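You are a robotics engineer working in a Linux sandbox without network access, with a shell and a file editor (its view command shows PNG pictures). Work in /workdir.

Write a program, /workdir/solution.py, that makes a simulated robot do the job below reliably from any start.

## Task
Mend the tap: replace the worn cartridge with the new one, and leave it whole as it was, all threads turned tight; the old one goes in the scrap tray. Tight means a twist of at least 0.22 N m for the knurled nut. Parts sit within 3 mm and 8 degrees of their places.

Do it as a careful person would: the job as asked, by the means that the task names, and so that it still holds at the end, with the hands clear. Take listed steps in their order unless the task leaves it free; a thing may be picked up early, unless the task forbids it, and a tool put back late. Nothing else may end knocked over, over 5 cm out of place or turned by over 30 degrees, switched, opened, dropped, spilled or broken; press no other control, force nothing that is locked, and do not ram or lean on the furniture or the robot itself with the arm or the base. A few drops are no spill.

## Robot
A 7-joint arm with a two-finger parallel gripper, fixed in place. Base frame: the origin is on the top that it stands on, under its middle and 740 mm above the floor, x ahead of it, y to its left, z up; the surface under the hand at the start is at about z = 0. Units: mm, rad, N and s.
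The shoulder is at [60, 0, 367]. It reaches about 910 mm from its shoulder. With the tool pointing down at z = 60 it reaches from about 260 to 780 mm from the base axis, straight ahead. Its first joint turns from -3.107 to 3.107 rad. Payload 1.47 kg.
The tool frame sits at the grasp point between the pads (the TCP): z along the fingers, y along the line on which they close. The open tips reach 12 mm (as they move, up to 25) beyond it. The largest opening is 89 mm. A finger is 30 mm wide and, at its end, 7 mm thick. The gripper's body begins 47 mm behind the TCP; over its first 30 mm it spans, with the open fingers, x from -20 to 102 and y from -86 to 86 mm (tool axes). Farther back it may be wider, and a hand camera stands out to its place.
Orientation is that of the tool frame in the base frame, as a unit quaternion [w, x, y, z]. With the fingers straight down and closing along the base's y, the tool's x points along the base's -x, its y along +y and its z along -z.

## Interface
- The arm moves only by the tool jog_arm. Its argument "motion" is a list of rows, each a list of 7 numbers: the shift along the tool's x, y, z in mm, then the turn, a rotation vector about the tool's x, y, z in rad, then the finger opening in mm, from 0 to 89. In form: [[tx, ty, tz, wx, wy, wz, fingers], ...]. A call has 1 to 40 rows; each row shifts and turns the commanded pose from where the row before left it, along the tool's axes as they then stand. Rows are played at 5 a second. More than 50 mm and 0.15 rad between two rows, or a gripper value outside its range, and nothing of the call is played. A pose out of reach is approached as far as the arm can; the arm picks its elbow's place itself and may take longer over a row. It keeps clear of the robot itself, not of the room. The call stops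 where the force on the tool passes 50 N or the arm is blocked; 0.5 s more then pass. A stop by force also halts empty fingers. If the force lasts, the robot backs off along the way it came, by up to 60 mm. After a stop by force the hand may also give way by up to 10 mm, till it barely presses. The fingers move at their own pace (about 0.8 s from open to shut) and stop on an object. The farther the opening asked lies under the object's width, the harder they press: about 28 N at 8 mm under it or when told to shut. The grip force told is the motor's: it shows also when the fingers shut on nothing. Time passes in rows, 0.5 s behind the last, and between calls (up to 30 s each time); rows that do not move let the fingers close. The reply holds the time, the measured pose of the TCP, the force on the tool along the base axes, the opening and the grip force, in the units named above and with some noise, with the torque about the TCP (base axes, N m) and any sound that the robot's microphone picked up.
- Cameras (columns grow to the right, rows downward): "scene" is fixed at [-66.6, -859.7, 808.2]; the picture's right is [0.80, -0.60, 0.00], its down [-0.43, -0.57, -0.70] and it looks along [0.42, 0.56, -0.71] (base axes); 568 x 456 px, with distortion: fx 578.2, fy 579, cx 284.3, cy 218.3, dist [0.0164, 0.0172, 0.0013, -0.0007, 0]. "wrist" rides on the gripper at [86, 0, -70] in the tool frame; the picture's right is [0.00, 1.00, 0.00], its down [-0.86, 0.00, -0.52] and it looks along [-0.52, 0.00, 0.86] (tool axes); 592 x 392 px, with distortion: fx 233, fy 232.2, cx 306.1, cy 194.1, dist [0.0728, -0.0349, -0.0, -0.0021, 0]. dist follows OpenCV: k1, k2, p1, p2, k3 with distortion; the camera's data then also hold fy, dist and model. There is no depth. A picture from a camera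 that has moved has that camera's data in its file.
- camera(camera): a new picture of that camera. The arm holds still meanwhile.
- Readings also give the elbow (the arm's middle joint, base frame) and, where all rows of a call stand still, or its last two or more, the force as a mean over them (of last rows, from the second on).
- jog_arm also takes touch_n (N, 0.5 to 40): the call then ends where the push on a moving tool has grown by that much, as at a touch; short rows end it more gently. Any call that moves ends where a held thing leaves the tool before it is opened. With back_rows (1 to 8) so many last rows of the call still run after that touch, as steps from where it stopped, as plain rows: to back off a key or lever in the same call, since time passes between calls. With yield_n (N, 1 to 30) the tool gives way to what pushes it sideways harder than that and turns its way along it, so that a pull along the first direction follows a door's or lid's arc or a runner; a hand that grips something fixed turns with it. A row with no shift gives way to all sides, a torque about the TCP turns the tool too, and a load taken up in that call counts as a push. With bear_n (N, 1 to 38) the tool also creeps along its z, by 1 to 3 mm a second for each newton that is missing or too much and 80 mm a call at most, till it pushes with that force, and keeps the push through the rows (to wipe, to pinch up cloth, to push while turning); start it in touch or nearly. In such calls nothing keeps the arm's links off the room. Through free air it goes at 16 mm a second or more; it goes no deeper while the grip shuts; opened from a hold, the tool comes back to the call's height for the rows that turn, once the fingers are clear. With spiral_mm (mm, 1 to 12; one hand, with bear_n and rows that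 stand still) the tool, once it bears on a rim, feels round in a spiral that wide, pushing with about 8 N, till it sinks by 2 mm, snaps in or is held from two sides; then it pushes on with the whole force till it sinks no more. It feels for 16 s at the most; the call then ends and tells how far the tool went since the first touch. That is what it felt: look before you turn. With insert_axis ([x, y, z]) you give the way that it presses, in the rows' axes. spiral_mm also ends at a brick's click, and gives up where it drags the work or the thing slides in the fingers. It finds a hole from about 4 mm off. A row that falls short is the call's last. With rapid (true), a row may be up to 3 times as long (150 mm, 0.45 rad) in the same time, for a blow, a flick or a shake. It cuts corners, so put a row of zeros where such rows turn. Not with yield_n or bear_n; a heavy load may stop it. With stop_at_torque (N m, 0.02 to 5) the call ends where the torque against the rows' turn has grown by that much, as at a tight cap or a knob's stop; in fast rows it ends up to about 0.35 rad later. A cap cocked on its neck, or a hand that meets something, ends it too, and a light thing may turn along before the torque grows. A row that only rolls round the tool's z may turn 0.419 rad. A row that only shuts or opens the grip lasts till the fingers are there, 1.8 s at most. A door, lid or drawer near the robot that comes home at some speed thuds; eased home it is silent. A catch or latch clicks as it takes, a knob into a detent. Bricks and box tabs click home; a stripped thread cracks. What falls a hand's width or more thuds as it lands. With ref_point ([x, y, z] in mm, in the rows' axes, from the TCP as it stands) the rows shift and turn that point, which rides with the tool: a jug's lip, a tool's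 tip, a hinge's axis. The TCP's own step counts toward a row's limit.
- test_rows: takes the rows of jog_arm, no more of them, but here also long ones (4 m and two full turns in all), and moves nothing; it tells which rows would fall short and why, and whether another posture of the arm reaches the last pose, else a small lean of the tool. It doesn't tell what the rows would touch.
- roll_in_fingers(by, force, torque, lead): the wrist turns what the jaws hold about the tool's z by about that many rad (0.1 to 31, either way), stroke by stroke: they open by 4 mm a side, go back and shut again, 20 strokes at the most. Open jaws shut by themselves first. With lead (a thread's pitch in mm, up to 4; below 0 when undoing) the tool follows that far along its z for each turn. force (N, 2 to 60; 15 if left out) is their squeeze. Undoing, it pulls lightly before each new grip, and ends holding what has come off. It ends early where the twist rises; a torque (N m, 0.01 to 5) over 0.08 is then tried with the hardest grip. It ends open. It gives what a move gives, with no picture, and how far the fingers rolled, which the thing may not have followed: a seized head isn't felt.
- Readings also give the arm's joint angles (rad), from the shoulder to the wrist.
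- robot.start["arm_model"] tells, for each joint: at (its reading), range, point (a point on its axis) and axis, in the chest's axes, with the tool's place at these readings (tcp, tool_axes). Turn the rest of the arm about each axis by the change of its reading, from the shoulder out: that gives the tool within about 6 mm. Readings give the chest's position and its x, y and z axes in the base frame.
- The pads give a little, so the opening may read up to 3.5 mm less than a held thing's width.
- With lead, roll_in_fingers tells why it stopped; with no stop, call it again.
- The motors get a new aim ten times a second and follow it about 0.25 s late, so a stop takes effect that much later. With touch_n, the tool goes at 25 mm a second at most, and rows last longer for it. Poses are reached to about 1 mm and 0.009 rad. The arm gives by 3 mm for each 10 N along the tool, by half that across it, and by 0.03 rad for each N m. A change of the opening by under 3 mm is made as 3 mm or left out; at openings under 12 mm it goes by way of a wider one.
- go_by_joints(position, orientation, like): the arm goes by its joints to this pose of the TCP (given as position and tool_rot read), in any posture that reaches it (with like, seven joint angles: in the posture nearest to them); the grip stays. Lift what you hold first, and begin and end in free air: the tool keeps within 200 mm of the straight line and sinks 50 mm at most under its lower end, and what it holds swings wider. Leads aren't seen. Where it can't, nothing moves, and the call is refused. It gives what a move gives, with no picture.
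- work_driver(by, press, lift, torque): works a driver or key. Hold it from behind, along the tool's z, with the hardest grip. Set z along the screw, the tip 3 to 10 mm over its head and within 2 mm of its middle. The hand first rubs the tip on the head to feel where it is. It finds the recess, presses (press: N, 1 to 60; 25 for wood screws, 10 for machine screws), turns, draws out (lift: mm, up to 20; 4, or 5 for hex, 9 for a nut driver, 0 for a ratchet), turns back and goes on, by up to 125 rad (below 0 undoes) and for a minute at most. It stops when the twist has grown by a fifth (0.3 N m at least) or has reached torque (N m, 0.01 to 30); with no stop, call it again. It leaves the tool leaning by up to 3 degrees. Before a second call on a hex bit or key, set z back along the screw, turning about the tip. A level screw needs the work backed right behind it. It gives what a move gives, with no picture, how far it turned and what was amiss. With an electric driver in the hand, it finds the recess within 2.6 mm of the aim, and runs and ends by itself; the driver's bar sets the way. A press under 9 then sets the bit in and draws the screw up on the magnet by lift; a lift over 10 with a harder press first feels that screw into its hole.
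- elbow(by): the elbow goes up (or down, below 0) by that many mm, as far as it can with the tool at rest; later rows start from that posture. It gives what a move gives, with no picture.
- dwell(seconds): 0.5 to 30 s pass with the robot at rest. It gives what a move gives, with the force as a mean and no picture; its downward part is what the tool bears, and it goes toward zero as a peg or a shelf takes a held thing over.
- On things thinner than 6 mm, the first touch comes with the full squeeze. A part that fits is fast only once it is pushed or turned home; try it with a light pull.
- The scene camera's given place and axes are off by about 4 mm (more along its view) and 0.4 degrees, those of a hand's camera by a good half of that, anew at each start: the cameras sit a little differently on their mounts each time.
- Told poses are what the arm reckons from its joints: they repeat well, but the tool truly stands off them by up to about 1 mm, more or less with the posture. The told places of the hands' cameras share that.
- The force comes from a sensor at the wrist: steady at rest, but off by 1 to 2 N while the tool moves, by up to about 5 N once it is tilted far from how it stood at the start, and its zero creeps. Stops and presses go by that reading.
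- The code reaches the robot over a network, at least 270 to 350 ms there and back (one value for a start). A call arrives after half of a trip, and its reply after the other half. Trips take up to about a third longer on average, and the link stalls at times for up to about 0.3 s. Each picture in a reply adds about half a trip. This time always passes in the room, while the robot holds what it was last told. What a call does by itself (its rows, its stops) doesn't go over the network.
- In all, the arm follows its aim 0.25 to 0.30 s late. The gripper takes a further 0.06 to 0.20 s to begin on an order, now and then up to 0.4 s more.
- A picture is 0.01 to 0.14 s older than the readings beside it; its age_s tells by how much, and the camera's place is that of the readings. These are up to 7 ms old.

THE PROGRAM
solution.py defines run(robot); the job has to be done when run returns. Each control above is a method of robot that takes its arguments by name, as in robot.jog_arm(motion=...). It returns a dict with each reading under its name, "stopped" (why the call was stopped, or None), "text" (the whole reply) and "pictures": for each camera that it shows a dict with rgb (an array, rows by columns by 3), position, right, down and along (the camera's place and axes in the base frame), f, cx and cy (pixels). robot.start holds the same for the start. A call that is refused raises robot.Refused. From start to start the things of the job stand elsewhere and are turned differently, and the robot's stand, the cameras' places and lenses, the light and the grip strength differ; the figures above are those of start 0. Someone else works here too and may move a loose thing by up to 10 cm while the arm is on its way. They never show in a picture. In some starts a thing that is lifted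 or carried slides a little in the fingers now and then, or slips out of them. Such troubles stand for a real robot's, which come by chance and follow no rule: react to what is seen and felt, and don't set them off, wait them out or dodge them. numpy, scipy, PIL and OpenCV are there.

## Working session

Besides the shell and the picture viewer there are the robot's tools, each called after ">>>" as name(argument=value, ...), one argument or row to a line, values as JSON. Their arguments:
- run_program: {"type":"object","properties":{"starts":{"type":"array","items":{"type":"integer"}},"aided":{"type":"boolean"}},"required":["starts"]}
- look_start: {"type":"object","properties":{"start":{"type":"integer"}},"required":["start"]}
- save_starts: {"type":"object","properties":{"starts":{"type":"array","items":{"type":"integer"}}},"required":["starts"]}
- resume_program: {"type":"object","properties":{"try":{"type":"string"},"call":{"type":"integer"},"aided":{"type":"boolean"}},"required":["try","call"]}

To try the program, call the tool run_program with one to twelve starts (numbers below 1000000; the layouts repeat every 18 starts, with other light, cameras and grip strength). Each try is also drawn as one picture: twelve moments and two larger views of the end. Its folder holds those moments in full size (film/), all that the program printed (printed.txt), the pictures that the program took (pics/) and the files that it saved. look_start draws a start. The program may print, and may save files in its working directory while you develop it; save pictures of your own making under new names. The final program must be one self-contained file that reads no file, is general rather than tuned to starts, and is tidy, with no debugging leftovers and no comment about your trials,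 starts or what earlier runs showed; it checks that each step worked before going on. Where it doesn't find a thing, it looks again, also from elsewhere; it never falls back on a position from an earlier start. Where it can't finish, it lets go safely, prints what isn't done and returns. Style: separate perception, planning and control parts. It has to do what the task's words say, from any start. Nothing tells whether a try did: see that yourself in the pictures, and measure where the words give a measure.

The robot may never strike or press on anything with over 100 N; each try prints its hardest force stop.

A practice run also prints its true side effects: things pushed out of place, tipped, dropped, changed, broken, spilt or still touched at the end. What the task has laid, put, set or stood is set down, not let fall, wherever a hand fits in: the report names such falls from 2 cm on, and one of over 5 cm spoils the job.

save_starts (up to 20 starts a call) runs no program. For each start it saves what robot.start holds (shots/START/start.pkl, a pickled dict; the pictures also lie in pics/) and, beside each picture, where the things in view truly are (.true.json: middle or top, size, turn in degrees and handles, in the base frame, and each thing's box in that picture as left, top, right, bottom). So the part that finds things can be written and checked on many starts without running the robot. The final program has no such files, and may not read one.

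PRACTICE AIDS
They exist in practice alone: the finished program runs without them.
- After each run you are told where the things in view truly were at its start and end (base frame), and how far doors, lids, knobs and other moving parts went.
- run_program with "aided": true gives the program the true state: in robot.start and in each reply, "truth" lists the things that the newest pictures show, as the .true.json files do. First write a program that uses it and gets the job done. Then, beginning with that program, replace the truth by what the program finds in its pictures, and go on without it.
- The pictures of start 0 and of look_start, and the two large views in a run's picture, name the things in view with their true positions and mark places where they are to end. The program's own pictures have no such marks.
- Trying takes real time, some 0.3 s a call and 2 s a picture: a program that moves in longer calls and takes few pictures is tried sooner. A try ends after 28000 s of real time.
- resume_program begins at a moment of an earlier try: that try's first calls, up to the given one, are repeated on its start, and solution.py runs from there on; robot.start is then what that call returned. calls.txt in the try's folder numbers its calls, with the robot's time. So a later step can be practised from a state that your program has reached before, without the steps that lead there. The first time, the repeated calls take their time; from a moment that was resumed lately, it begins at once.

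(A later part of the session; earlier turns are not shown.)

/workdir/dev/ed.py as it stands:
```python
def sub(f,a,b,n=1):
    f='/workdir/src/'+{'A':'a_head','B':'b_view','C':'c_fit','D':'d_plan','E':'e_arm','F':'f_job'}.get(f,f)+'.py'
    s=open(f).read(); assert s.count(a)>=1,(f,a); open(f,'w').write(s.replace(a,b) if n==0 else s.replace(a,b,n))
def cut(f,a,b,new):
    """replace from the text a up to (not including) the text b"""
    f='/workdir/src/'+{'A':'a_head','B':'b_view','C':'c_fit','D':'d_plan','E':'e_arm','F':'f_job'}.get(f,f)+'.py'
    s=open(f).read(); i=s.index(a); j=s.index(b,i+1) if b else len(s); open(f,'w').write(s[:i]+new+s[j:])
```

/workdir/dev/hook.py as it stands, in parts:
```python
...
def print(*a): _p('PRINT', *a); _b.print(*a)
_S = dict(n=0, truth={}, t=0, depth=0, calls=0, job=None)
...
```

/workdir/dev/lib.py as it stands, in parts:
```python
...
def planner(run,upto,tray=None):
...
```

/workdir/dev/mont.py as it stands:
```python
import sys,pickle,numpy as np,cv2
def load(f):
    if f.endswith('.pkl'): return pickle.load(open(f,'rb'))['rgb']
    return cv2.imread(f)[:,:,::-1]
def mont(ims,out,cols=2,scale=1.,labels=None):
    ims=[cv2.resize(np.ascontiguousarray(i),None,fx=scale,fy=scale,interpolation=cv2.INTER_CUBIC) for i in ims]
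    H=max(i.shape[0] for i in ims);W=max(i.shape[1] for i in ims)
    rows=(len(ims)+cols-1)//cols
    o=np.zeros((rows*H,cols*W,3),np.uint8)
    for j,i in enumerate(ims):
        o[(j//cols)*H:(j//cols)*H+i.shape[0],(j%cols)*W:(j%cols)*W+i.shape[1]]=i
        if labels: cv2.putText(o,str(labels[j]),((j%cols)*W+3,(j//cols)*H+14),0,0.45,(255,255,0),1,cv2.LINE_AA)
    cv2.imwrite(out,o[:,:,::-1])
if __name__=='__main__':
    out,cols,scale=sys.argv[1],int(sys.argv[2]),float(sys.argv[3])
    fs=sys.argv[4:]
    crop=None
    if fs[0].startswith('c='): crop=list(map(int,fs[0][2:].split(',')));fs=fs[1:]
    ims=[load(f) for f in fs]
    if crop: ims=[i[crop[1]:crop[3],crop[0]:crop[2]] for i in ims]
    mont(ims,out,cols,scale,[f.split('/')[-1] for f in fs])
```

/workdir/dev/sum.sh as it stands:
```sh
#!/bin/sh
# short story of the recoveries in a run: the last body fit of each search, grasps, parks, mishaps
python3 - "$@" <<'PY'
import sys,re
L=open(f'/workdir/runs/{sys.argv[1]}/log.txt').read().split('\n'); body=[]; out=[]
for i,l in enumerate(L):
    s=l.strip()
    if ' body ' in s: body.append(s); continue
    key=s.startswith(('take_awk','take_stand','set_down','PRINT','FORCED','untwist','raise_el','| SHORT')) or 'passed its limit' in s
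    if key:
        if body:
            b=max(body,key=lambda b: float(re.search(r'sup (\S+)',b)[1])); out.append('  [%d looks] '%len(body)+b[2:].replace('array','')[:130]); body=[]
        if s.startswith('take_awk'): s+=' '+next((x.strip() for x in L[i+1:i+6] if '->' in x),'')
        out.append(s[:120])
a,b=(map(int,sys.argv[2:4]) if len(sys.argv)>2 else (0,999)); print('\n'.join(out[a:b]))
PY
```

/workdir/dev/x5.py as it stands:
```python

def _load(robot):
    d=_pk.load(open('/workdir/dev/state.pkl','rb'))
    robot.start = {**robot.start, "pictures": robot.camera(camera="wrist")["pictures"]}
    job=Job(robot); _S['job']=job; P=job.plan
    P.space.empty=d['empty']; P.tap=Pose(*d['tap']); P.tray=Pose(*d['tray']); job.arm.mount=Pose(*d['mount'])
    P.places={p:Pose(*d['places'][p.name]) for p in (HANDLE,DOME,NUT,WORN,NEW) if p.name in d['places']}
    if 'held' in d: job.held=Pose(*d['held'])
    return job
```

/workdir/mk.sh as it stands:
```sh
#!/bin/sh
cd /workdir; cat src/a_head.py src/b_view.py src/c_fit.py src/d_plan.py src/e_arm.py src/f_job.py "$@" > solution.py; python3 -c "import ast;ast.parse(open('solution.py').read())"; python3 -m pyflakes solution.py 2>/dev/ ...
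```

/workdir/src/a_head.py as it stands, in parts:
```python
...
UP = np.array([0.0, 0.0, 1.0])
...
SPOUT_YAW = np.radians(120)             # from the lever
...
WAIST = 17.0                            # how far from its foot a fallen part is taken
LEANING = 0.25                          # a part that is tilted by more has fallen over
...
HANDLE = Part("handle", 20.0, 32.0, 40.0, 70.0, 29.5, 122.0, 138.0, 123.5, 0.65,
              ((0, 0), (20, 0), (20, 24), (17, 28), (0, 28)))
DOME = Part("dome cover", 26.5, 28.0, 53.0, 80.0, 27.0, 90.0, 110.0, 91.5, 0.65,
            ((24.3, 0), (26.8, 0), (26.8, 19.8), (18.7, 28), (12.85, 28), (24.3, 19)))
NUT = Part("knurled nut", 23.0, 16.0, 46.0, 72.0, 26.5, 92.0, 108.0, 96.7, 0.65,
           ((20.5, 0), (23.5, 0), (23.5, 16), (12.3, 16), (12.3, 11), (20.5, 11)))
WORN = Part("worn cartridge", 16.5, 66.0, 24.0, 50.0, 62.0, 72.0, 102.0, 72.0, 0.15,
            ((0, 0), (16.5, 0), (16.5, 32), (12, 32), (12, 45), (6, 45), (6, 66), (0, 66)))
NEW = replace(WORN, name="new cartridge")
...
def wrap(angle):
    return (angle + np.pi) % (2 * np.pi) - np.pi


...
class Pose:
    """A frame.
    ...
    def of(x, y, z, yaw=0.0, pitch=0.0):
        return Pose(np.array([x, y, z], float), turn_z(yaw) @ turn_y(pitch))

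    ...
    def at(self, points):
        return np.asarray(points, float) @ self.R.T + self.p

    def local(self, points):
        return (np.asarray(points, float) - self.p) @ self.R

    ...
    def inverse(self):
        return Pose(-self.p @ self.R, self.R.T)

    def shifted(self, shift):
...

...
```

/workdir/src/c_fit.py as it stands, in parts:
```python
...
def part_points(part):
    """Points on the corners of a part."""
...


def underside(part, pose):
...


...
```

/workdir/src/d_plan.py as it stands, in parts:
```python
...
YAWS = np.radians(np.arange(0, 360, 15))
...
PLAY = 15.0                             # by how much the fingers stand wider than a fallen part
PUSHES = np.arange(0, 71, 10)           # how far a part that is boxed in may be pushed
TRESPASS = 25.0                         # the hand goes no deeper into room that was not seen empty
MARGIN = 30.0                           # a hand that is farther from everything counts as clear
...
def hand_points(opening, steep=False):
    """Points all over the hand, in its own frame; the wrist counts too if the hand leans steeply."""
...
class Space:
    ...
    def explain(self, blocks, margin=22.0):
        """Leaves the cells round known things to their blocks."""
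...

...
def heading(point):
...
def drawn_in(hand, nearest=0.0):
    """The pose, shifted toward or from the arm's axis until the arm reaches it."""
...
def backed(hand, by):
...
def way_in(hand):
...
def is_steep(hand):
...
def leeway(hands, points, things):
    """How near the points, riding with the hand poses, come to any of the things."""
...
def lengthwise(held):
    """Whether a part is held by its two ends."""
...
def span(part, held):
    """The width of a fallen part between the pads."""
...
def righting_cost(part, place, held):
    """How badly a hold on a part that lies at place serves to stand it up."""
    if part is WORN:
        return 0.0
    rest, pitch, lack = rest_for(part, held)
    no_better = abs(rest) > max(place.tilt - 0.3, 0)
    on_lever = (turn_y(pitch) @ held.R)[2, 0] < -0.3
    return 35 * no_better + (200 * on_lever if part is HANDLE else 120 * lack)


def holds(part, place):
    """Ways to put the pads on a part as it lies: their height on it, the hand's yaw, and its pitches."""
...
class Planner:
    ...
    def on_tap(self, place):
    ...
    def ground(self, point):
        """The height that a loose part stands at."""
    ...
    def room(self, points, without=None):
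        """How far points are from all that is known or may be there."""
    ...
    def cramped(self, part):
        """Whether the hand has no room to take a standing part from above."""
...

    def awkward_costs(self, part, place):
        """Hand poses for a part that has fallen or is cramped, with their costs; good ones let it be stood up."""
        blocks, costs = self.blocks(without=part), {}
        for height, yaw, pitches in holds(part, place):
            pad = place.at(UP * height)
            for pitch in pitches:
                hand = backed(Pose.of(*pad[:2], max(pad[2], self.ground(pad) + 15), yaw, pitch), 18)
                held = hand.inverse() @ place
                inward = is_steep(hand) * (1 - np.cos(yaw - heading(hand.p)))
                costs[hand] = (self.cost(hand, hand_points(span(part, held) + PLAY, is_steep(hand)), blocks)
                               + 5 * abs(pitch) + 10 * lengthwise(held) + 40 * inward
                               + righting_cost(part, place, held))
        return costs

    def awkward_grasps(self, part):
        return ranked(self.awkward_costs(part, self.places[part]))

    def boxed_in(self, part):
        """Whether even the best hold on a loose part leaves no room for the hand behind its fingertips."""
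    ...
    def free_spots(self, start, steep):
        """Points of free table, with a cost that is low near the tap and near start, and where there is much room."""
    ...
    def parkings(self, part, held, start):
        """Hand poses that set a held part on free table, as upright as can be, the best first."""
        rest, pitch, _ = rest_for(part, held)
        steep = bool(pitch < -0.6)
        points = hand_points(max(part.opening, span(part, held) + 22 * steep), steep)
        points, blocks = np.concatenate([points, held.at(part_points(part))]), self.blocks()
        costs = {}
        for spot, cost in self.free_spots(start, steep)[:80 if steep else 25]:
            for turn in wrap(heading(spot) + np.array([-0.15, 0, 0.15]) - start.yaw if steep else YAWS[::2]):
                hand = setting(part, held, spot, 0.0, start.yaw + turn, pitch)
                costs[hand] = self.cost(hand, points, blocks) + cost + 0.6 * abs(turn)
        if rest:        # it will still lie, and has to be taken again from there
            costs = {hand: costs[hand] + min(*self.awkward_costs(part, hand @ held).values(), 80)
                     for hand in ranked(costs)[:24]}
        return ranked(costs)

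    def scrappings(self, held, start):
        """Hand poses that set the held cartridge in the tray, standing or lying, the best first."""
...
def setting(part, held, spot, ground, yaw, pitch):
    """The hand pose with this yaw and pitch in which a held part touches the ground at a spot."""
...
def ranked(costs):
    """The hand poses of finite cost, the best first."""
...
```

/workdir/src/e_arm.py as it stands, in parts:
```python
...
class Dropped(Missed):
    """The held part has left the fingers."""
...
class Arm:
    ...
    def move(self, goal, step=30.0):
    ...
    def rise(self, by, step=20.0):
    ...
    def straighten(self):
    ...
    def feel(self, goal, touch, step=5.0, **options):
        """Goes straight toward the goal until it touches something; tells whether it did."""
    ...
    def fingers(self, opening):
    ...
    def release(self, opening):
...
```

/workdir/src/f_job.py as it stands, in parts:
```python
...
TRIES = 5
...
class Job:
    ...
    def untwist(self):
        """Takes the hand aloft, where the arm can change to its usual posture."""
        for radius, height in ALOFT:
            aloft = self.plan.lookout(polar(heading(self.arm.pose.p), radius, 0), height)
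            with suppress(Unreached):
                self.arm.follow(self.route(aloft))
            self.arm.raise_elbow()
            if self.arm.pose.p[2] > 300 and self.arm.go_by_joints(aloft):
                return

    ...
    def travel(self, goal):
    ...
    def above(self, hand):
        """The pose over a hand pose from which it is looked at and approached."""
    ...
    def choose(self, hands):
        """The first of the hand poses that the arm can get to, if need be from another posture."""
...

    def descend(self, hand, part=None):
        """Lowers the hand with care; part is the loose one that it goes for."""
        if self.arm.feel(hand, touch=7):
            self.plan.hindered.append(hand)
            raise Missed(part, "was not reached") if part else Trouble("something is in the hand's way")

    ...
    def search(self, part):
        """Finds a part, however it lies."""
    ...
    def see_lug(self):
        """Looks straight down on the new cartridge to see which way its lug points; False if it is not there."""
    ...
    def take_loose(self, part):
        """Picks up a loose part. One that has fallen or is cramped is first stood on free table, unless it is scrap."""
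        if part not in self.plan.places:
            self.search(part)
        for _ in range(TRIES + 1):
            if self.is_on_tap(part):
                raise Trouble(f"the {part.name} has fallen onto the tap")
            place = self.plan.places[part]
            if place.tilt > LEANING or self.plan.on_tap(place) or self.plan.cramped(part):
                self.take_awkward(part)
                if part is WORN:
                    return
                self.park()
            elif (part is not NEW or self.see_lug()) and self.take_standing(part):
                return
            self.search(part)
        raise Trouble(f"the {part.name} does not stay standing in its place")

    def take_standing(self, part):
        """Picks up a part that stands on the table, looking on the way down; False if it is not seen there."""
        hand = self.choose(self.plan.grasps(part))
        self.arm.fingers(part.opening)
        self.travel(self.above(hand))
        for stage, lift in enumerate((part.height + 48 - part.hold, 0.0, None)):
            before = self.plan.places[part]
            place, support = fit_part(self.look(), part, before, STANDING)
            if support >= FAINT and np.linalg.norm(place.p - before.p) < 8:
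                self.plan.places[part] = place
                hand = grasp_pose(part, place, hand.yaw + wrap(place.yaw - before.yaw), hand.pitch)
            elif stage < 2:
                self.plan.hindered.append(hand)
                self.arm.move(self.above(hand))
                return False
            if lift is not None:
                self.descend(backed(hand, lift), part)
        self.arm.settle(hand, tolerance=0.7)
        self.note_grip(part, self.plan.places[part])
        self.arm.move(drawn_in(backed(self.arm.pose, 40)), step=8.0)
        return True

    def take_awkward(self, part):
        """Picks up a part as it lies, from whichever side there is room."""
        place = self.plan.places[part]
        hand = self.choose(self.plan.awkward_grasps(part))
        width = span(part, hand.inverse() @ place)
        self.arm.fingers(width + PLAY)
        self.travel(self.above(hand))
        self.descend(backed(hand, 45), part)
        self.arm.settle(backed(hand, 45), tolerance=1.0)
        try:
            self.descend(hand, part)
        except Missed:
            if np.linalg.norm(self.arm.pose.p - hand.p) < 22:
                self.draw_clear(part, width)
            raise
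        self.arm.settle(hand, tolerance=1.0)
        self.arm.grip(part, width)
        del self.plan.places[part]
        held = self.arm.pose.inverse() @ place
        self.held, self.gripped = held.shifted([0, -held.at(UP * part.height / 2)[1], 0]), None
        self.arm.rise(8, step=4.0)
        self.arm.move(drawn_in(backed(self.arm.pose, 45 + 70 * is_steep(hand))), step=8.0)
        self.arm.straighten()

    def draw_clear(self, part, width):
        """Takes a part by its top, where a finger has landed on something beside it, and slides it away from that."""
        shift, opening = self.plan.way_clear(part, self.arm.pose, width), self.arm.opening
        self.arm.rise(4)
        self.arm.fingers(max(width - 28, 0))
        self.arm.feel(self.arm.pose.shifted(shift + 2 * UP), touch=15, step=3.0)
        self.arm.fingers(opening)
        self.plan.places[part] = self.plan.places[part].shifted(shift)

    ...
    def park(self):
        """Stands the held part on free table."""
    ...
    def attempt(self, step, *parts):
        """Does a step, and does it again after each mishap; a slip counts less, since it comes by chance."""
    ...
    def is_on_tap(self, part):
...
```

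```bash
cd /workdir && python3 - <<'E'
exec(open('/workdir/dev/ed.py').read())
sub('F','''    def descend(self, hand, part=None):''','''    def approach(self, hand, opening):
        """Brings the fingers over a hand pose, which counts as hindered until they are there."""
        self.arm.fingers(opening)
        self.plan.hindered.append(hand)
        self.travel(self.above(hand))
        self.plan.hindered.pop()

    def descend(self, hand, part=None):''')
sub('F','''        self.arm.fingers(part.opening)
        self.travel(self.above(hand))
''','''        self.approach(hand, part.opening)
''',0)
sub('F','''        self.arm.fingers(width + PLAY)
        self.travel(self.above(hand))
''','''        self.approach(hand, width + PLAY)
''')
sub('F','''            if place.tilt > LEANING or self.plan.on_tap(place) or self.plan.cramped(part):
                self.take_awkward(part)
                if part is WORN:
                    return
                self.park()
            elif (part is not NEW or self.see_lug()) and self.take_standing(part):
                return
            self.search(part)
''','''            if place.tilt < LEANING and not self.plan.on_tap(place) and not self.plan.cramped(part):
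                if (part is not NEW or self.see_lug()) and self.take_standing(part):
                    return
            elif not (self.plan.boxed_in(part) and self.push_out(part)):
                self.take_awkward(part)
                if part is WORN:
                    return
                self.park()
            self.search(part)
''')
sub('F','''        for _ in range(TRIES + 1):
            if self.is_on_tap(part):''','''        for _ in range(2 * TRIES):
            if self.is_on_tap(part):''')
sub('F','''    def draw_clear(self, part, width):''','''    def push_out(self, part):
        """Pushes a part out into the open with the shut fingers; False if there is no room for that."""
        pushes = self.plan.pushes(part)
        if pushes:
            hand = self.choose(list(pushes))
            self.approach(hand, 0)
            self.descend(hand, part)
            self.arm.feel(hand.shifted(pushes[hand]), touch=8, step=3.0)
            self.plan.places[part] = self.plan.places[part].shifted(self.arm.pose.p - hand.p)
            self.arm.move(hand, step=8.0)
            self.arm.move(self.above(hand), step=15.0)
            self.arm.straighten()
        return bool(pushes)

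    def draw_clear(self, part, width):''')
sub('F','''        with suppress(Unreached):
            self.arm.move(self.above(hand))
        self.arm.rise(max(190''','''        self.arm.feel(self.above(hand), touch=15)
        self.arm.rise(max(190''')
E
grep -n "approach(" src/f_job.py
cat > /tmp/x.py <<'E'
def run(robot):
    job = _load(robot)
    job.attempt(job.fit_cartridge)
    _b.print('done', _S['t'])
E
./mk.sh dev/hook.py dev/x5.py /tmp/x.py; sed -n 160,165p runs/076_start1007/calls.txt
```

```text
82:    def approach(self, hand, opening):
277:        self.approach(hand, part.opening)
300:        self.approach(hand, width + PLAY)
323:            self.approach(hand, 0)
344:        self.approach(hand, part.opening)
160 465.2 s camera
161 470.8 s jog_arm
162 471.2 s camera
163 475.2 s test_rows
164 476.7 s jog_arm
165 480.6 s jog_arm
```

>>> resume_program(
  try="076_start1007",
  call=162,
  aided=true,
)

```text
start 1007: the program ran to its end; ended at 922 s after 162 calls; force stops 0; side effects: none; picture: runs/077_start1007/film.png
truly, at the start (base frame, mm): new cartridge middle [267.0, -130.0, 33.0], turned -71.0 degrees; dome cover middle [407.0, 88.0, 104.0], turned -135.0 degrees; tap handle middle [387.0, 108.0, 138.0], turned -135.0 degrees; scrap top [534.0, 368.0, 4.0], turned -140.0 degrees
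truly, at the end (base frame, mm): new cartridge middle [406.0, 89.0, 105.0], turned -135.0 degrees; knurled nut middle [241.0, 280.0, 8.0], turned -18.0 degrees; dome cover middle [380.0, 260.0, 14.0], turned -135.0 degrees; tap handle middle [274.0, 174.0, 16.0], turned -74.0 degrees; worn cartridge middle [531.0, 371.0, 37.0], turned -128.0 degrees; scrap top [534.0, 368.0, 4.0], turned -140.0 degrees; tap leaflet middle [742.0, 127.0, 133.0], turned -133.0 degrees; scrap tray middle [534.0, 368.0, 13.0], turned -140.0 degrees
truly, parts that move: tool box lid turns from 0 (shut) to 105 (open) degrees: -0 at the start, -0 to -0 on the way, -0 at the end
done 921.5
```

```bash
cd /workdir && grep -v "travel\|  | way\|WOUND\| fit \|strays\| find " runs/077_start1007/log.txt | cut -c1-170 | head -90
```

```text
fit_cartridge t=471
  put_on t=471 new cartridge
    take_loose t=471 new cartridge
      push_out t=471 new cartridge
        choose t=471 
          -> [423.3 -34.1  33.7] y-15 p30 r0.2
        approach t=471 [423.3 -34.1  33.7] y-15 p30 r0.2 0
        -> True
      search t=501 new cartridge
        inspect t=506 new cartridge 
          | #2 body new cartridge [309.6 -73.4   0. ] sup 0.69 tilt 89 TRUE (90, array([-0.4, -0.3, -0.3]))
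      take_awkward t=525 new cartridge
        choose t=525 
          -> [316.5 -74.1  34.6] y8 p-17 r-0.4
        approach t=525 [316.5 -74.1  34.6] y8 p-17 r-0.4 48.0
            ROLL 0.101 [-156.9, -94.0, 548.0]
      park t=553
        choose t=553 
          -> [478.2 -64.3  34.2] y67 p-16 r-1.3
          ROLL -0.661 [105.0, -275.2, 473.0]
        set_down t=565 [478.2 -64.3  34.2] y67 p-16 r-1.3
          | stop: stopped in row 15: TOUCH [477.9 -64.7  35.3] [0.3 0.9 0.7] 32.3
          | stop: stopped in row 3: TOUCH [478.  -64.6  35.3] [0.2 0.9 0.9] 32.3
          check_hold t=573
          -> True
      search t=578 new cartridge
          raise_elbow t=580
          untwist t=582
            raise_elbow t=588
            go_by_joints t=589 [425.6 -56.7 420. ] y-9 p-0 r0.0
              -> True
        inspect t=597 new cartridge 
          | #7 body new cartridge [477.3 -64.    0. ] sup 0.69 tilt 90 TRUE (90, array([ 0. , -0.6, -0.9]))
      take_awkward t=618 new cartridge
        choose t=618 
          -> [480.1 -60.5  35.1] y-112 p-0 r1.8
        approach t=618 [480.1 -60.5  35.1] y-112 p-0 r1.8 48.0
      park t=639
        choose t=639 
          -> [499.8 -60.6  34.2] y-112 p0 r1.8
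        set_down t=647 [499.8 -60.6  34.2] y-112 p0 r1.8
          | stop: stopped in row 16: TOUCH [500.5 -60.9  34.7] [0.5 0.6 0.1] 32.3
          | stop: stopped in row 3: TOUCH [500.  -60.9  34.7] [0.2 0.8 0.4] 32.3
          check_hold t=655
          -> True
      search t=659 new cartridge
        inspect t=666 new cartridge 
          | #12 body new cartridge [497.9 -60.1   0. ] sup 0.66 tilt 91 TRUE (90, array([ 0.7, -0.8, -1.7]))
      take_awkward t=687 new cartridge
        choose t=687 
          -> [501.  -60.7  34.5] y-111 p-0 r1.8
        approach t=687 [501.  -60.7  34.5] y-111 p-0 r1.8 48.0
      park t=717
        choose t=717 
          -> [480.  -40.   34.9] y-111 p1 r1.8
        set_down t=725 [480.  -40.   34.9] y-111 p1 r1.8
          | stop: stopped in row 16: TOUCH [480.  -39.7  35.1] [0.2 0.6 0.2] 32.3
          | stop: stopped in row 3: TOUCH [480.  -39.7  35.1] [0.1 0.7 0.5] 32.3
          check_hold t=733
          -> True
      search t=737 new cartridge
        inspect t=743 new cartridge 
          | #17 body new cartridge [478.  -43.6   0. ] sup 0.68 tilt 90 TRUE (90, array([-0. , -0.5, -1. ]))
      push_out t=762 new cartridge
        -> False
      take_awkward t=762 new cartridge
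        choose t=762 
          -> [483.5 -31.1  32.6] y70 p30 r-1.3
        approach t=762 [483.5 -31.1  32.6] y70 p30 r-1.3 48.0
      park t=796
        choose t=796 
          -> [430.9 488.   25.7] y53 p-60 r-0.0
        spot t=813 worn cartridge   120
          -> False
        set_down t=813 [430.9 488.   25.7] y53 p-60 r-0.0
          | stop: stopped in row 17: TOUCH [431.1 489.   26.4] [1.4 1.8 1.5] 32.3
          | stop: stopped in row 4: TOUCH [430.8 488.5  26.1] [1.3 2.  1.6] 32.3
          check_hold t=822
          -> True
      search t=830 new cartridge
        inspect t=834 new cartridge 
          | #22 body new cartridge [439.3 500.6  -0. ] sup 0.58 tilt 1 TRUE (0, array([1.1, 0.8, 1. ]))
      see_lug t=854
        spot t=864 new cartridge   130
          -> True
        | #25 lug 0.58 err [-1.6 -0.  -0. ] 1deg tilt 0
        -> True
      take_standing t=864 new cartridge
        choose t=864 
          -> [440.2 500.7  62. ] y12 p-0 r0.7
```

```bash
cd /workdir && python3 - <<'E'
exec(open('/workdir/dev/ed.py').read())
sub('D','''    return 35 * no_better + (''','''    return DETOUR * no_better + (''')
sub('D','''TRESPASS = 25.0 ''','''DETOUR = 35.0                           # the cost of a hold that leaves a fallen part no more upright
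TRESPASS = 25.0 ''')
cut('D','''    def awkward_costs(self, part, place):''','''    def awkward_grasps''','''    def awkward_costs(self, part, place, limit=np.inf):
        """Hand poses for a part that has fallen or is cramped, with their costs; good ones let it be stood up."""
        blocks, costs = self.blocks(without=part), {}
        for height, yaw, pitches in holds(part, place):
            pad = place.at(UP * height)
            for pitch in pitches:
                hand = backed(Pose.of(*pad[:2], max(pad[2], self.ground(pad) + 15), yaw, pitch), 18)
                held = hand.inverse() @ place
                righting, inward = righting_cost(part, place, held), 1 - np.cos(yaw - heading(hand.p))
                if righting < limit:
                    costs[hand] = (self.cost(hand, hand_points(span(part, held) + PLAY, is_steep(hand)), blocks)
                                   + righting + 5 * abs(pitch) + 10 * lengthwise(held) + 40 * is_steep(hand) * inward)
        return costs

''')
cut('D','''        costs = {}
        for spot, cost in self.free_spots''','''        return ranked(costs)

    def scrappings''','''        again = rest != 0 and part is not WORN      # it will still lie, and needs room to be stood up from there
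        costs = {}
        for spot, cost in self.free_spots(start, steep)[::5 if again else 1][:80 if steep else 25]:
            for turn in wrap(heading(spot) + np.array([-0.15, 0, 0.15]) - start.yaw if steep else YAWS[::2]):
                hand = setting(part, held, spot, 0.0, start.yaw + turn, pitch)
                costs[hand] = self.cost(hand, points, blocks) + cost + 0.6 * abs(turn)
        if again:
            costs = {hand: costs[hand] + min([80, *self.awkward_costs(part, hand @ held, DETOUR).values()])
                     for hand in ranked(costs)[:150]}
''')
E
./mk.sh dev/hook.py dev/x5.py /tmp/x.py
```

```text
(no output)
```

>>> resume_program(
  try="076_start1007",
  call=162,
  aided=true,
)

```text
start 1007: the program ran to its end; ended at 768 s after 106 calls; force stops 0; side effects: none; picture: runs/078_start1007/film.png
truly, at the start (base frame, mm): new cartridge middle [267.0, -130.0, 33.0], turned -71.0 degrees; dome cover middle [407.0, 88.0, 104.0], turned -135.0 degrees; tap handle middle [387.0, 108.0, 138.0], turned -135.0 degrees; scrap top [534.0, 368.0, 4.0], turned -140.0 degrees
truly, at the end (base frame, mm): new cartridge middle [405.0, 89.0, 105.0], turned -136.0 degrees; knurled nut middle [241.0, 280.0, 8.0], turned -18.0 degrees; dome cover middle [380.0, 260.0, 14.0], turned -135.0 degrees; tap handle middle [274.0, 174.0, 16.0], turned -74.0 degrees; worn cartridge middle [531.0, 371.0, 37.0], turned -128.0 degrees; scrap top [534.0, 368.0, 4.0], turned -140.0 degrees; tap leaflet middle [742.0, 127.0, 133.0], turned -133.0 degrees; scrap tray middle [534.0, 368.0, 13.0], turned -140.0 degrees
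truly, parts that move: tool box lid turns from 0 (shut) to 105 (open) degrees: -0 at the start, -0 to -0 on the way, -0 at the end
Mishap: the new cartridge slipped out of the fingers.
done 767.6
```

```bash
cd /workdir && dev/sum.sh 078_start1007; ls dev/*.py | tr '\n' ' '; cat dev/x7.py
```

```text
  [1 looks] #2 body new cartridge [310.9 -74.    0. ] sup 0.69 tilt 90 TRUE (90, ([-0.5, -0.7, -0.2]))
take_awkward t=525 new cartridge -> [316.3 -74.3  35. ] y7 p-17 r-0.4
set_down t=572 [273.8 399.3  34.2] y7 p-17 r1.0
raise_elbow t=587
untwist t=588
raise_elbow t=594
  [1 looks] #7 body new cartridge [275.2 398.1   0. ] sup 0.69 tilt 89 TRUE (90, ([ 0.3, -0.9, -1.4]))
take_awkward t=621 new cartridge -> [289.3 401.2  32.1] y7 p30 r0.9
PRINT Mishap: the new cartridge slipped out of the fingers.
  [1 looks] #11 body new cartridge [417.3 496.2   0. ] sup 0.56 tilt 1 TRUE (0, ([1.8, 0.4, 1.6]))
take_standing t=708 new cartridge
dev/base.py dev/clean_056.py dev/clean_076.py dev/e1.py dev/e10.py dev/e11.py dev/e12.py dev/e13.py dev/e14.py dev/e15.py dev/e16.py dev/e17.py dev/e18.py dev/e2.py dev/e3.py dev/e4.py dev/e5.py dev/e6.py dev/e7.py dev/e8.py dev/e9.py dev/ed.py dev/fallback_033.py dev/geo.py dev/hook.py dev/lib.py dev/mkstate.py dev/mont.py dev/rep.py dev/slides.py dev/strip.py dev/t1.py dev/t10.py dev/t11.py dev/t12.py dev/t13.py dev/t14.py dev/t15.py dev/t16.py dev/t17.py dev/t18.py dev/t19.py dev/t2.py dev/t20.py dev/t21.py dev/t22.py dev/t23.py dev/t24.py dev/t25.py dev/t26.py dev/t27.py dev/t28.py dev/t29.py dev/t3.py dev/t30.py dev/t4.py dev/t5.py dev/t6.py dev/t7.py dev/t8.py dev/t9.py dev/v.py dev/x1.py dev/x2.py dev/x3.py dev/x4.py dev/x5.py dev/x6.py dev/x7.py dev/x8.py dev/yaws.py 
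_snap0=Arm.heard_snap
Arm.heard_snap=lambda self:(_snap0(self),False)[1]
_cnt={}
_press0=Job.press
def _press(self,part,force):
    _cnt[part]=_cnt.get(part,0)+1
    return False if _cnt[part]<=3 else _press0(self,part,force)
Job.press=_press
_cu0=Arm.comes_up
def _cu(self,part):
    z=self.pose.p[2]; r=_cu0(self,part); print('comes_up',part.name,r,'%.1f'%(self.pose.p[2]-z),self.force); return r
Arm.comes_up=_cu
_fn0=Job.fit_nut
def _fn(self):
    if 'nut' not in _cnt:
        _cnt['nut']=1; self.put_on(NUT); print('height',self.height_on_tap(NUT)); self.unscrew()
    _fn0(self)
Job.fit_nut=_fn
```

```bash
cd /workdir && cat dev/x8.py; echo ------; cat dev/x4.py
```

```text
_done=set()
def _drop(self,part,lift=0):
    rng=np.random.default_rng(int(abs(self.plan.tap.p[0])*1000)%9973+len(_done)); _done.add(part)
    r=rng.choice([0,0,2,4,7]); a=rng.uniform(0,6.28); yaw=rng.choice([0,0,0.3]); h=rng.choice([0,10])+lift
    self.arm.move(self.arm.pose.shifted([r*np.cos(a),r*np.sin(a),h])@Pose.of(0,0,0,yaw))
    print('FORCED',part.name,r,yaw,h); self.arm.release(self.arm.gap+12); raise Dropped(part)
_sink0=Job.sink
def _sink(self,part):
    if part not in _done: _drop(self,part)
    return _sink0(self,part)
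Job.sink=_sink
_scr0=Planner.scrappings
def _scr(self,*a):
    if WORN not in _done: _drop(_S['job'],WORN,-8)
    return _scr0(self,*a)
Planner.scrappings=_scr
_ot0=find_on_tap
def find_on_tap(view,part,tap):
    r=_ot0(view,part,tap); t=_S['truth'].get(_NAMES.get(part.name,part.name)); _p('  '*_S['depth']+'| #%d ontap'%_S['n'],part.name,'sup %.2f tilt %.0f'%(r[1],np.degrees(r[0].tilt)),tap.local(r[0].p),'TRUE',t and (t['tilt'],tap.local(t['centre'])-UP*part.height/2)); return r
------

# tips the part over again and again, and stands it up
def run(robot):
    job = Job(robot); arm = job.arm
    job.attempt(job.survey)
    part = PART
    for p in (HANDLE, DOME):
        job.attempt(job.pull_off, p)
        if p is part: break
    else: job.attempt(job.unscrew)
    rng = np.random.default_rng(int(job.plan.tap.p[0] * 1000) % 9999)
    for mode in MODES:
        try:
            job.attempt(job.take_loose, part)
            _b.print('held upright at t=%.0f' % _S['t'])
            if mode is None: job.park(); break
            spot = job.plan.parkings(part, job.held, arm.pose)[0]
            yaw = heading(spot.p) + (np.pi / 2 if mode[0] == "roll" else 0)
            job.travel(Pose.of(*spot.p[:2], 120, yaw))
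            n = int(abs(mode[1]) / 0.1)
            turn = [0.1 * np.sign(mode[1]), 0, 0] if mode[0] == 'roll' else [0, 0.1 * np.sign(mode[1]), 0]
            arm._play([[0, 0, 0, *turn, arm.opening]] * n + arm._still())
            d = arm.pose.R.T @ (UP * (mode[2] - 120)) * FLIP
            arm._play([[*(d / 5), 0, 0, 0, arm.opening]] * 5 + arm._still())
            arm.release(89)
            arm._play([[0, 0, -25, 0, 0, 0, arm.opening]] * 3 + arm._still())
            d = arm.pose.R.T @ (UP * 70) * FLIP
            arm._play([[*(d / 3), 0, 0, 0, arm.opening]] * 3 + arm._still())
            arm._play([[0, 0, 0, *(-np.array(turn)), arm.opening]] * n + arm._still())
            _p('FORCED DROP', mode)
            job.recover(Dropped(part))
            _b.print(mode, 'found with tilt %.0f' % np.degrees(job.plan.places[part].tilt), end='; ')
        except Dropped as e: job.recover(e)
        except Exception as e:
            _p(_tb.format_exc()); _b.print('EXC', repr(e)); break
    _b.print('t', _S['t'], 'looks', _S['n'])
```

```bash
cd /workdir && cat > dev/t31.py <<'E'
# where can fallen parts be handled?  usage: run...
exec(open('dev/lib.py').read())
rng=np.random.default_rng(int(sys.argv[1]))
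for run in sys.argv[2:]:
    n=[int(f.split('/')[-1][:3]) for f in sorted(glob.glob('runs/%s/*see_lug.pkl'%run))][0]
    P=planner(run,n); keep={k:v for k,v in P.places.items() if k is not NEW}; P.space.explain(P.blocks())
    res=[]
    for i in range(24):
        part=[NEW,NEW,NUT,DOME,HANDLE][i%5]
        P.places={k:v for k,v in keep.items() if k is not part}
        while True:
            r,a=rng.uniform(60,210),SPOUT_YAW+rng.uniform(-.45,.45)
            p=P.tap.at([r*np.cos(a),r*np.sin(a),0]); g=P.ground(p)
            pitch={NEW:np.pi/2}.get(part) or (rng.choice([0,np.pi]) if part is not HANDLE else rng.choice([0,0,np.radians(177)]))
            q=Pose.of(*p,rng.uniform(0,6.28),pitch)@Pose.of(0,0,-WAIST); q=q.shifted(UP*(g-underside(part,q)))
            pts=q.at(part_points(part))
            if len({P.ground(x) for x in pts})==1 and P.room(pts).min()>(-4.5 if g else 0): break
        P.places[part]=q; story=''
        for it in range(4):
            q=P.places[part]
            if q.tilt<LEANING and not P.cramped(part): story+='S'; break
            if not P.boxed_in(part): story+='A'; break
            ps=P.pushes(part)
            if not ps: story+='X'; break
            s=next(iter(ps.values())); P.places[part]=q.shifted(s*(1-8/np.linalg.norm(s))); story+='p'
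        res.append(story)
        if story[-1] in 'Xp':
            hs=P.awkward_grasps(part)[:1]; lw=None
            if hs:
                h=hs[0]; pts=hand_points(span(part,h.inverse()@q)+PLAY,is_steep(h)); pts=pts[pts[:,2]>15]
                lw=round(leeway(way_in(h),pts,P.blocks(part))),round(leeway(way_in(h),pts,[P.space]))
            print('  ',part.name,story,'at',P.tap.local(q.at(UP*WAIST)).round(),'tilt %.0f'%np.degrees(q.tilt),lw,flush=True)
    print(run,' '.join(res),flush=True)
E
(timeout 560 python3 dev/t31.py 1 071_start303 071_start304 071_start305 071_start306 071_start307 071_start308 071_start309 071_start310 071_start311 > /tmp/o1 2>&1 &
timeout 560 python3 dev/t31.py 2 071_start312 071_start313 071_start314 072_start315 072_start316 072_start317 072_start318 072_start319 072_start320 > /tmp/o2 2>&1; wait); cat /tmp/o1 /tmp/o2
```

```text
   new cartridge pX at [-140.  156.   16.] tilt 90 (27, -13)
   new cartridge pX at [-131.  115.   16.] tilt 90 (18, -21)
   new cartridge ppX at [-146.  125.   16.] tilt 90 (10, -11)
071_start303 A A A pA A A pX S A A pX ppX A A pA A ppA A pA ppA pA pA S A
   new cartridge pX at [-148.  131.   16.] tilt 90 (-10, 0)
   new cartridge X at [-77.  70.  16.] tilt 90 (7, -16)
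   knurled nut X at [-70.  64.  -1.] tilt 180 (0, -4)
   dome cover X at [-99. 118.  17.] tilt 0 (9, -8)
   handle X at [-143.  151.   18.] tilt 177 (19, -19)
   new cartridge X at [-74.  66.  16.] tilt 90 (-9, 5)
   handle pX at [-156.  133.   17.] tilt 0 (-11, -12)
   new cartridge pX at [-119.  135.   16.] tilt 90 (1, -5)
   new cartridge X at [-81. 113.  16.] tilt 90 (-8, -8)
   new cartridge ppX at [-129.  138.   16.] tilt 90 (9, -8)
   new cartridge pX at [-158.  116.   16.] tilt 90 (5, -3)
   dome cover X at [-77.  82.  17.] tilt 0 (1, -20)
   handle X at [-95.  87.  17.] tilt 0 (-9, 6)
   new cartridge X at [-64.  99.  16.] tilt 90 (-9, -4)
   new cartridge pX at [-96. 123.  16.] tilt 90 (-9, -7)
   dome cover ppX at [-149.  156.   11.] tilt 180 (6, -7)
071_start304 pX X X X X A X pS S pX pX X S S A ppX pX S X X X pX A ppX
   new cartridge ppX at [-79. 220.  16.] tilt 90 (26, 0)
   handle pX at [-151.  152.   17.] tilt 0 (-8, -18)
   new cartridge X at [-145.  140.   17.] tilt 90 (29, -8)
   new cartridge pX at [-127.  178.   17.] tilt 90 (-10, -6)
   handle pppX at [-142.  146.   18.] tilt 177 (-9, -23)
   new cartridge pppX at [-103.  209.   17.] tilt 90 (23, -9)
   dome cover pppX at [-133.  162.   11.] tilt 180 (7, 0)
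071_start305 ppX A S A pX X pX pA A pppX A A S A pS A A A A A pppX ppA S pppX
   new cartridge X at [-87. 139.  17.] tilt 90 (-9, 49)
   knurled nut pX at [-107.  134.   17.] tilt 0 (-8, 28)
   dome cover ppX at [-128.  139.   11.] tilt 180 (-5, 22)
   handle pX at [-178.  118.   17.] tilt 0 (-11, 39)
   new cartridge X at [-124.  116.   16.] tilt 90 (-9, 42)
   new cartridge X at [-71.  85.  16.] tilt 90 (-9, 61)
   handle ppX at [-100.  213.   18.] tilt 177 None
   new cartridge X at [-71. 105.  16.] tilt 90 (-8, 71)
   dome cover X at [-158.  112.   11.] tilt 180 (28, 0)
   handle X at [-71.  64.  17.] tilt 0 (-12, 0)
   new cartridge pppX at [-141.  185.   16.] tilt 90 (-11, 18)
   knurled nut ppX at [-106.  136.   17.] tilt 0 (-10, 30)
071_start306 A X pX S A pA A A ppX pX X X A pS ppX X pA A X X pA pppX ppX A
   new cartridge pX at [-136.  179.   16.] tilt 90 (-3, -25)
   handle X at [-78. 131.  18.] tilt 177 (-6, -20)
   knurled nut X at [-119.  152.   -1.] tilt 180 (-3, -9)
   new cartridge pX at [-124.  197.   16.] tilt 90 (-2, -22)
   dome cover pX at [-110.  201.   11.] tilt 180 (8, -12)
071_start307 A A pS S ppS A pX S A X A A pS A A pA A X A A pX A S pX
   new cartridge X at [-123.  161.   16.] tilt 90 (-9, -13)
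   dome cover X at [-154.  137.   11.] tilt 180 (-6, -20)
   new cartridge X at [-111.  168.   16.] tilt 90 (-4, -8)
   new cartridge pX at [-94. 144.  16.] tilt 90 (-10, -23)
   dome cover X at [-115.  128.   17.] tilt 0 (-12, -22)
   handle X at [-138.  147.   17.] tilt 0 (15, -23)
   new cartridge pX at [-137.  159.   16.] tilt 90 (-9, -21)
   handle pX at [-121.  177.   18.] tilt 177 (-11, -13)
071_start308 A X A X A X A pA A A pX A S X X A pX S S pX A A S S
   new cartridge X at [-125.  116.   17.] tilt 90 (3, -10)
   new cartridge ppX at [-140.  132.   16.] tilt 90 (12, -8)
   new cartridge pX at [-131.  123.   16.] tilt 90 (7, -9)
   new cartridge ppX at [-133.  134.   16.] tilt 90 (10, -18)
   knurled nut pX at [-126.  139.   -1.] tilt 180 (19, -7)
   new cartridge pX at [-128.   98.   16.] tilt 90 (7, -12)
   knurled nut pX at [-143.   91.   -1.] tilt 180 (59, -7)
   dome cover ppX at [-127.  125.   11.] tilt 180 (26, -7)
071_start309 pA pppA S pA pS X ppX pA S ppA pX pA S S S A ppX pX A pS pX A pX ppX
   new cartridge ppX at [-109.  104.   17.] tilt 90 (-4, -16)
   knurled nut X at [-122.  169.   -1.] tilt 180 (5, -20)
   new cartridge X at [-73. 104.  17.] tilt 90 (-1, -16)
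   new cartridge ppX at [-108.  112.   17.] tilt 90 (-1, -18)
   handle X at [-117.   90.   17.] tilt 0 (-3, -13)
   new cartridge X at [-82.  61.  17.] tilt 90 (14, -14)
   new cartridge X at [-108.  130.   16.] tilt 90 (6, -17)
   dome cover X at [-139.  142.   11.] tilt 180 (2, -22)
   handle X at [-101.  127.   18.] tilt 177 (-10, -9)
   new cartridge X at [-73.  79.  16.] tilt 90 (-10, -16)
   new cartridge pX at [-105.   94.   17.] tilt 90 (-8, -9)
   knurled nut X at [-140.  143.   -1.] tilt 180 (-9, -19)
   dome cover X at [-73.  62.  11.] tilt 180 (3, -14)
071_start310 A ppX X pA pS X ppX S pS X X X A X X pA A S A S X pX X X
   new cartridge pX at [-114.  149.   16.] tilt 90 (-9, -1)
   new cartridge X at [-95. 132.  16.] tilt 90 (-8, 1)
   dome cover X at [-83.  95.  11.] tilt 180 (-10, -15)
   handle pX at [-54. 244.  17.] tilt 0 None
   new cartridge X at [-124.  127.   16.] tilt 90 None
   new cartridge X at [-71. 141.  16.] tilt 90 (-10, 37)
   knurled nut X at [-76.  72.  17.] tilt 0 (-12, -10)
   handle X at [-105.  134.   18.] tilt 177 (-11, -23)
   new cartridge X at [-41. 171.  16.] tilt 90 (-11, -6)
   knurled nut X at [-74. 104.  -1.] tilt 180 (-11, 28)
   dome cover X at [-107.   80.   17.] tilt 0 (-4, -18)
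   handle pX at [-119.  159.   17.] tilt 0 (-9, -9)
   new cartridge X at [-77.  78.  16.] tilt 90 (-10, -16)
   new cartridge X at [-77.  56.  16.] tilt 90 (-10, -15)
   knurled nut X at [-72. 108.  -1.] tilt 180 (-8, 29)
   dome cover pX at [-92. 101.  17.] tilt 0 (-9, -17)
   handle X at [-110.   82.   17.] tilt 0 (-9, -20)
   new cartridge X at [-109.   86.   16.] tilt 90 (-11, -19)
   new cartridge X at [-102.   75.   16.] tilt 90 (-7, -18)
   knurled nut X at [-97.  91.  17.] tilt 0 (-11, -11)
   dome cover X at [-86.  89.  17.] tilt 0 (-11, -15)
071_start311 pX X A X pX X X X A X X A X X pX X X X pX X X X X X
   new cartridge X at [-114.  149.   16.] tilt 90 (-7, 1)
   knurled nut pX at [-140.  172.   -1.] tilt 180 (-8, -8)
   handle X at [-77. 146.  17.] tilt 0 (-5, 0)
   new cartridge X at [-75. 158.  16.] tilt 90 (16, -8)
   knurled nut X at [-7. 77. 20.] tilt 180 (9, -7)
   handle X at [-135.  134.   17.] tilt 0 None
   new cartridge pX at [-136.  162.   16.] tilt 90 (-6, -24)
   new cartridge pX at [-131.  176.   16.] tilt 90 (-10, -12)
   handle X at [-133.  154.   17.] tilt 0 (-11, -24)
   knurled nut X at [-80. 140.  -1.] tilt 180 (-2, 6)
   dome cover X at [-76. 133.  17.] tilt 0 (-2, 6)
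071_start312 ppA X pX S X X A X A X pX pX S S X pA A X A A A A S X
   new cartridge X at [-74.  56.  16.] tilt 90 (-2, 2)
   handle ppX at [-127.   85.   18.] tilt 177 (9, -10)
   new cartridge pX at [-137.  119.   16.] tilt 90 (4, -20)
   dome cover X at [-155.  123.   11.] tilt 180 (11, -13)
   handle ppX at [-119.  113.   18.] tilt 177 (13, -9)
   new cartridge X at [-142.  145.   16.] tilt 90 (-5, -9)
   new cartridge X at [-143.  113.   16.] tilt 90 (16, -15)
   knurled nut X at [-118.  107.   -1.] tilt 180 (11, -9)
   handle X at [-68.  93.  17.] tilt 0 (-11, 9)
   new cartridge X at [-65.  63.  16.] tilt 90 (-9, 1)
   new cartridge ppX at [-112.   95.   16.] tilt 90 (16, -10)
   knurled nut X at [-151.  119.   -1.] tilt 180 (12, -9)
   new cartridge ppX at [-129.   86.   16.] tilt 90 (2, -8)
   new cartridge pX at [-133.   90.   16.] tilt 90 (6, -14)
   dome cover ppX at [-129.  109.   11.] tilt 180 (7, -8)
071_start313 A X S S ppX pA pX S X ppX X X X S X X ppX X S S ppX pX A ppX
   new cartridge X at [-74.  81.  17.] tilt 90 (-10, -5)
   new cartridge X at [-75. 101.  16.] tilt 90 (-7, -12)
   handle X at [-134.  126.   17.] tilt 0 (-11, 13)
   new cartridge X at [-112.  103.   16.] tilt 90 (-10, -10)
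   dome cover X at [-120.   93.   17.] tilt 0 (-10, 14)
   handle pX at [-132.  171.   17.] tilt 0 (-11, -7)
   new cartridge pX at [-102.  143.   16.] tilt 90 (-10, 6)
   knurled nut pX at [-114.  170.   17.] tilt 0 (-8, -7)
   dome cover X at [-133.   96.   11.] tilt 180 (-9, -13)
   handle X at [-100.   81.   17.] tilt 0 (-11, -24)
   new cartridge pX at [-124.  141.   16.] tilt 90 (-11, -1)
   knurled nut pX at [-95. 123.  17.] tilt 0 (-11, -9)
   dome cover X at [-125.  103.   11.] tilt 180 (-10, 2)
   handle X at [-130.  125.   17.] tilt 0 None
   new cartridge X at [-99.  89.  16.] tilt 90 (-10, -3)
071_start314 X X A A X A X A X pX A pX pX X X pA pX pX X X X ppA A A
   new cartridge pX at [-152.  160.   16.] tilt 90 (0, -4)
   new cartridge pX at [-158.  132.   17.] tilt 90 (18, -8)
   handle ppX at [-166.  114.   18.] tilt 177 (3, -6)
   dome cover pX at [-147.  158.   11.] tilt 180 (13, -12)
   knurled nut X at [-15.  74.  20.] tilt 180 (-10, -10)
   dome cover pX at [19. 76. 38.] tilt 0 (-9, -16)
072_start315 pX pX S pS ppX A A ppA pX S A pA ppA A ppA ppA ppA A ppA S pA A X pX
   knurled nut ppX at [-129.   38.   -1.] tilt 180 (17, -8)
   handle X at [-110.  122.   17.] tilt 0 (-10, -14)
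   new cartridge pX at [-120.  195.   16.] tilt 90 (2, -23)
   new cartridge pX at [-105.  209.   16.] tilt 90 (30, -13)
   dome cover pX at [-144.  154.   11.] tilt 180 (17, -2)
   handle X at [-122.  137.   17.] tilt 0 (-9, -20)
   new cartridge pppp at [-123.  111.   16.] tilt 90 (13, 4)
072_start316 pA A ppX pA X pX A pS pS A pX pA S pX X pA pA A A A pppp A S A
   new cartridge pX at [-142.  132.   17.] tilt 90 (46, -4)
   dome cover X at [-126.  136.   11.] tilt 180 (21, 0)
   handle pX at [-141.  145.   17.] tilt 0 (-6, -24)
072_start317 A A S S pS A A S A pS pX pA A pS pS pA A S X pX A ppA pS pS
   new cartridge pX at [-162.   87.   16.] tilt 90 (21, -8)
   new cartridge ppX at [-157.  164.   16.] tilt 90 (30, -17)
   dome cover X at [-13.  94.  38.] tilt 0 (5, -13)
   knurled nut X at [-67. 133.  17.] tilt 0 (-3, 25)
   handle pX at [-69.  56.  17.] tilt 0 (-9, 1)
   new cartridge X at [-19.  60.  38.] tilt 90 (-6, 51)
   new cartridge ppX at [-160.  161.   16.] tilt 90 (16, -8)
072_start318 pX pA S S ppS pA ppX S X pppS A A ppS S ppS pppA A X S pX X ppX A A
   new cartridge pX at [-120.  122.   16.] tilt 90 (-5, -17)
   knurled nut X at [-145.  107.   -1.] tilt 180 (14, -20)
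   new cartridge X at [-84.  64.  16.] tilt 90 (-9, 10)
   new cartridge pX at [-106.  126.   16.] tilt 90 (-8, -19)
   handle pX at [-83.  79.  17.] tilt 0 (-11, 7)
   new cartridge ppX at [-115.  125.   16.] tilt 90 (-4, -16)
   handle pX at [-101.  125.   17.] tilt 0 (-9, -20)
   new cartridge pX at [-157.  137.   17.] tilt 90 (1, -16)
   new cartridge ppX at [-105.  120.   16.] tilt 90 (3, -21)
   knurled nut ppX at [-131.  139.   -1.] tilt 180 (12, -19)
   handle X at [-68.  78.  17.] tilt 0 (-7, -21)
   new cartridge pX at [-139.  113.   16.] tilt 90 (-1, -20)
   new cartridge X at [-151.  142.   16.] tilt 90 (24, -20)
072_start319 A pX X A A X pX S S pX ppX A S S pX pX ppX ppX S X pX X S S
   dome cover X at [-18.  66.  32.] tilt 180 (7, -16)
   handle pX at [-135.   38.   18.] tilt 177 (8, -3)
```

```bash
cd /workdir && cat > dev/x9.py <<'E'

_done=set()
_bring0=Job.bring_over_tap
def _bring(self,part,yaw):
    if part in _done: return _bring0(self,part,yaw)
    rng=np.random.default_rng(int(abs(self.plan.tap.p[0])*1000)%9973+len(_done)); _done.add(part)
    r=rng.uniform(70,200); side=rng.uniform(-25,8)
    spot=(self.plan.tap@Pose.of(0,0,0,SPOUT_YAW)).at([r,side,min(52+0.41*r,122)+30])
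    self.travel(drawn_in(Pose.of(*spot,yaw)@self.held.inverse()))
    print('FORCED',part.name,round(r),round(side)); self.arm.release(self.arm.gap+12); raise Dropped(part)
Job.bring_over_tap=_bring
E
./mk.sh dev/hook.py dev/x9.py
```

```text
(no output)
```

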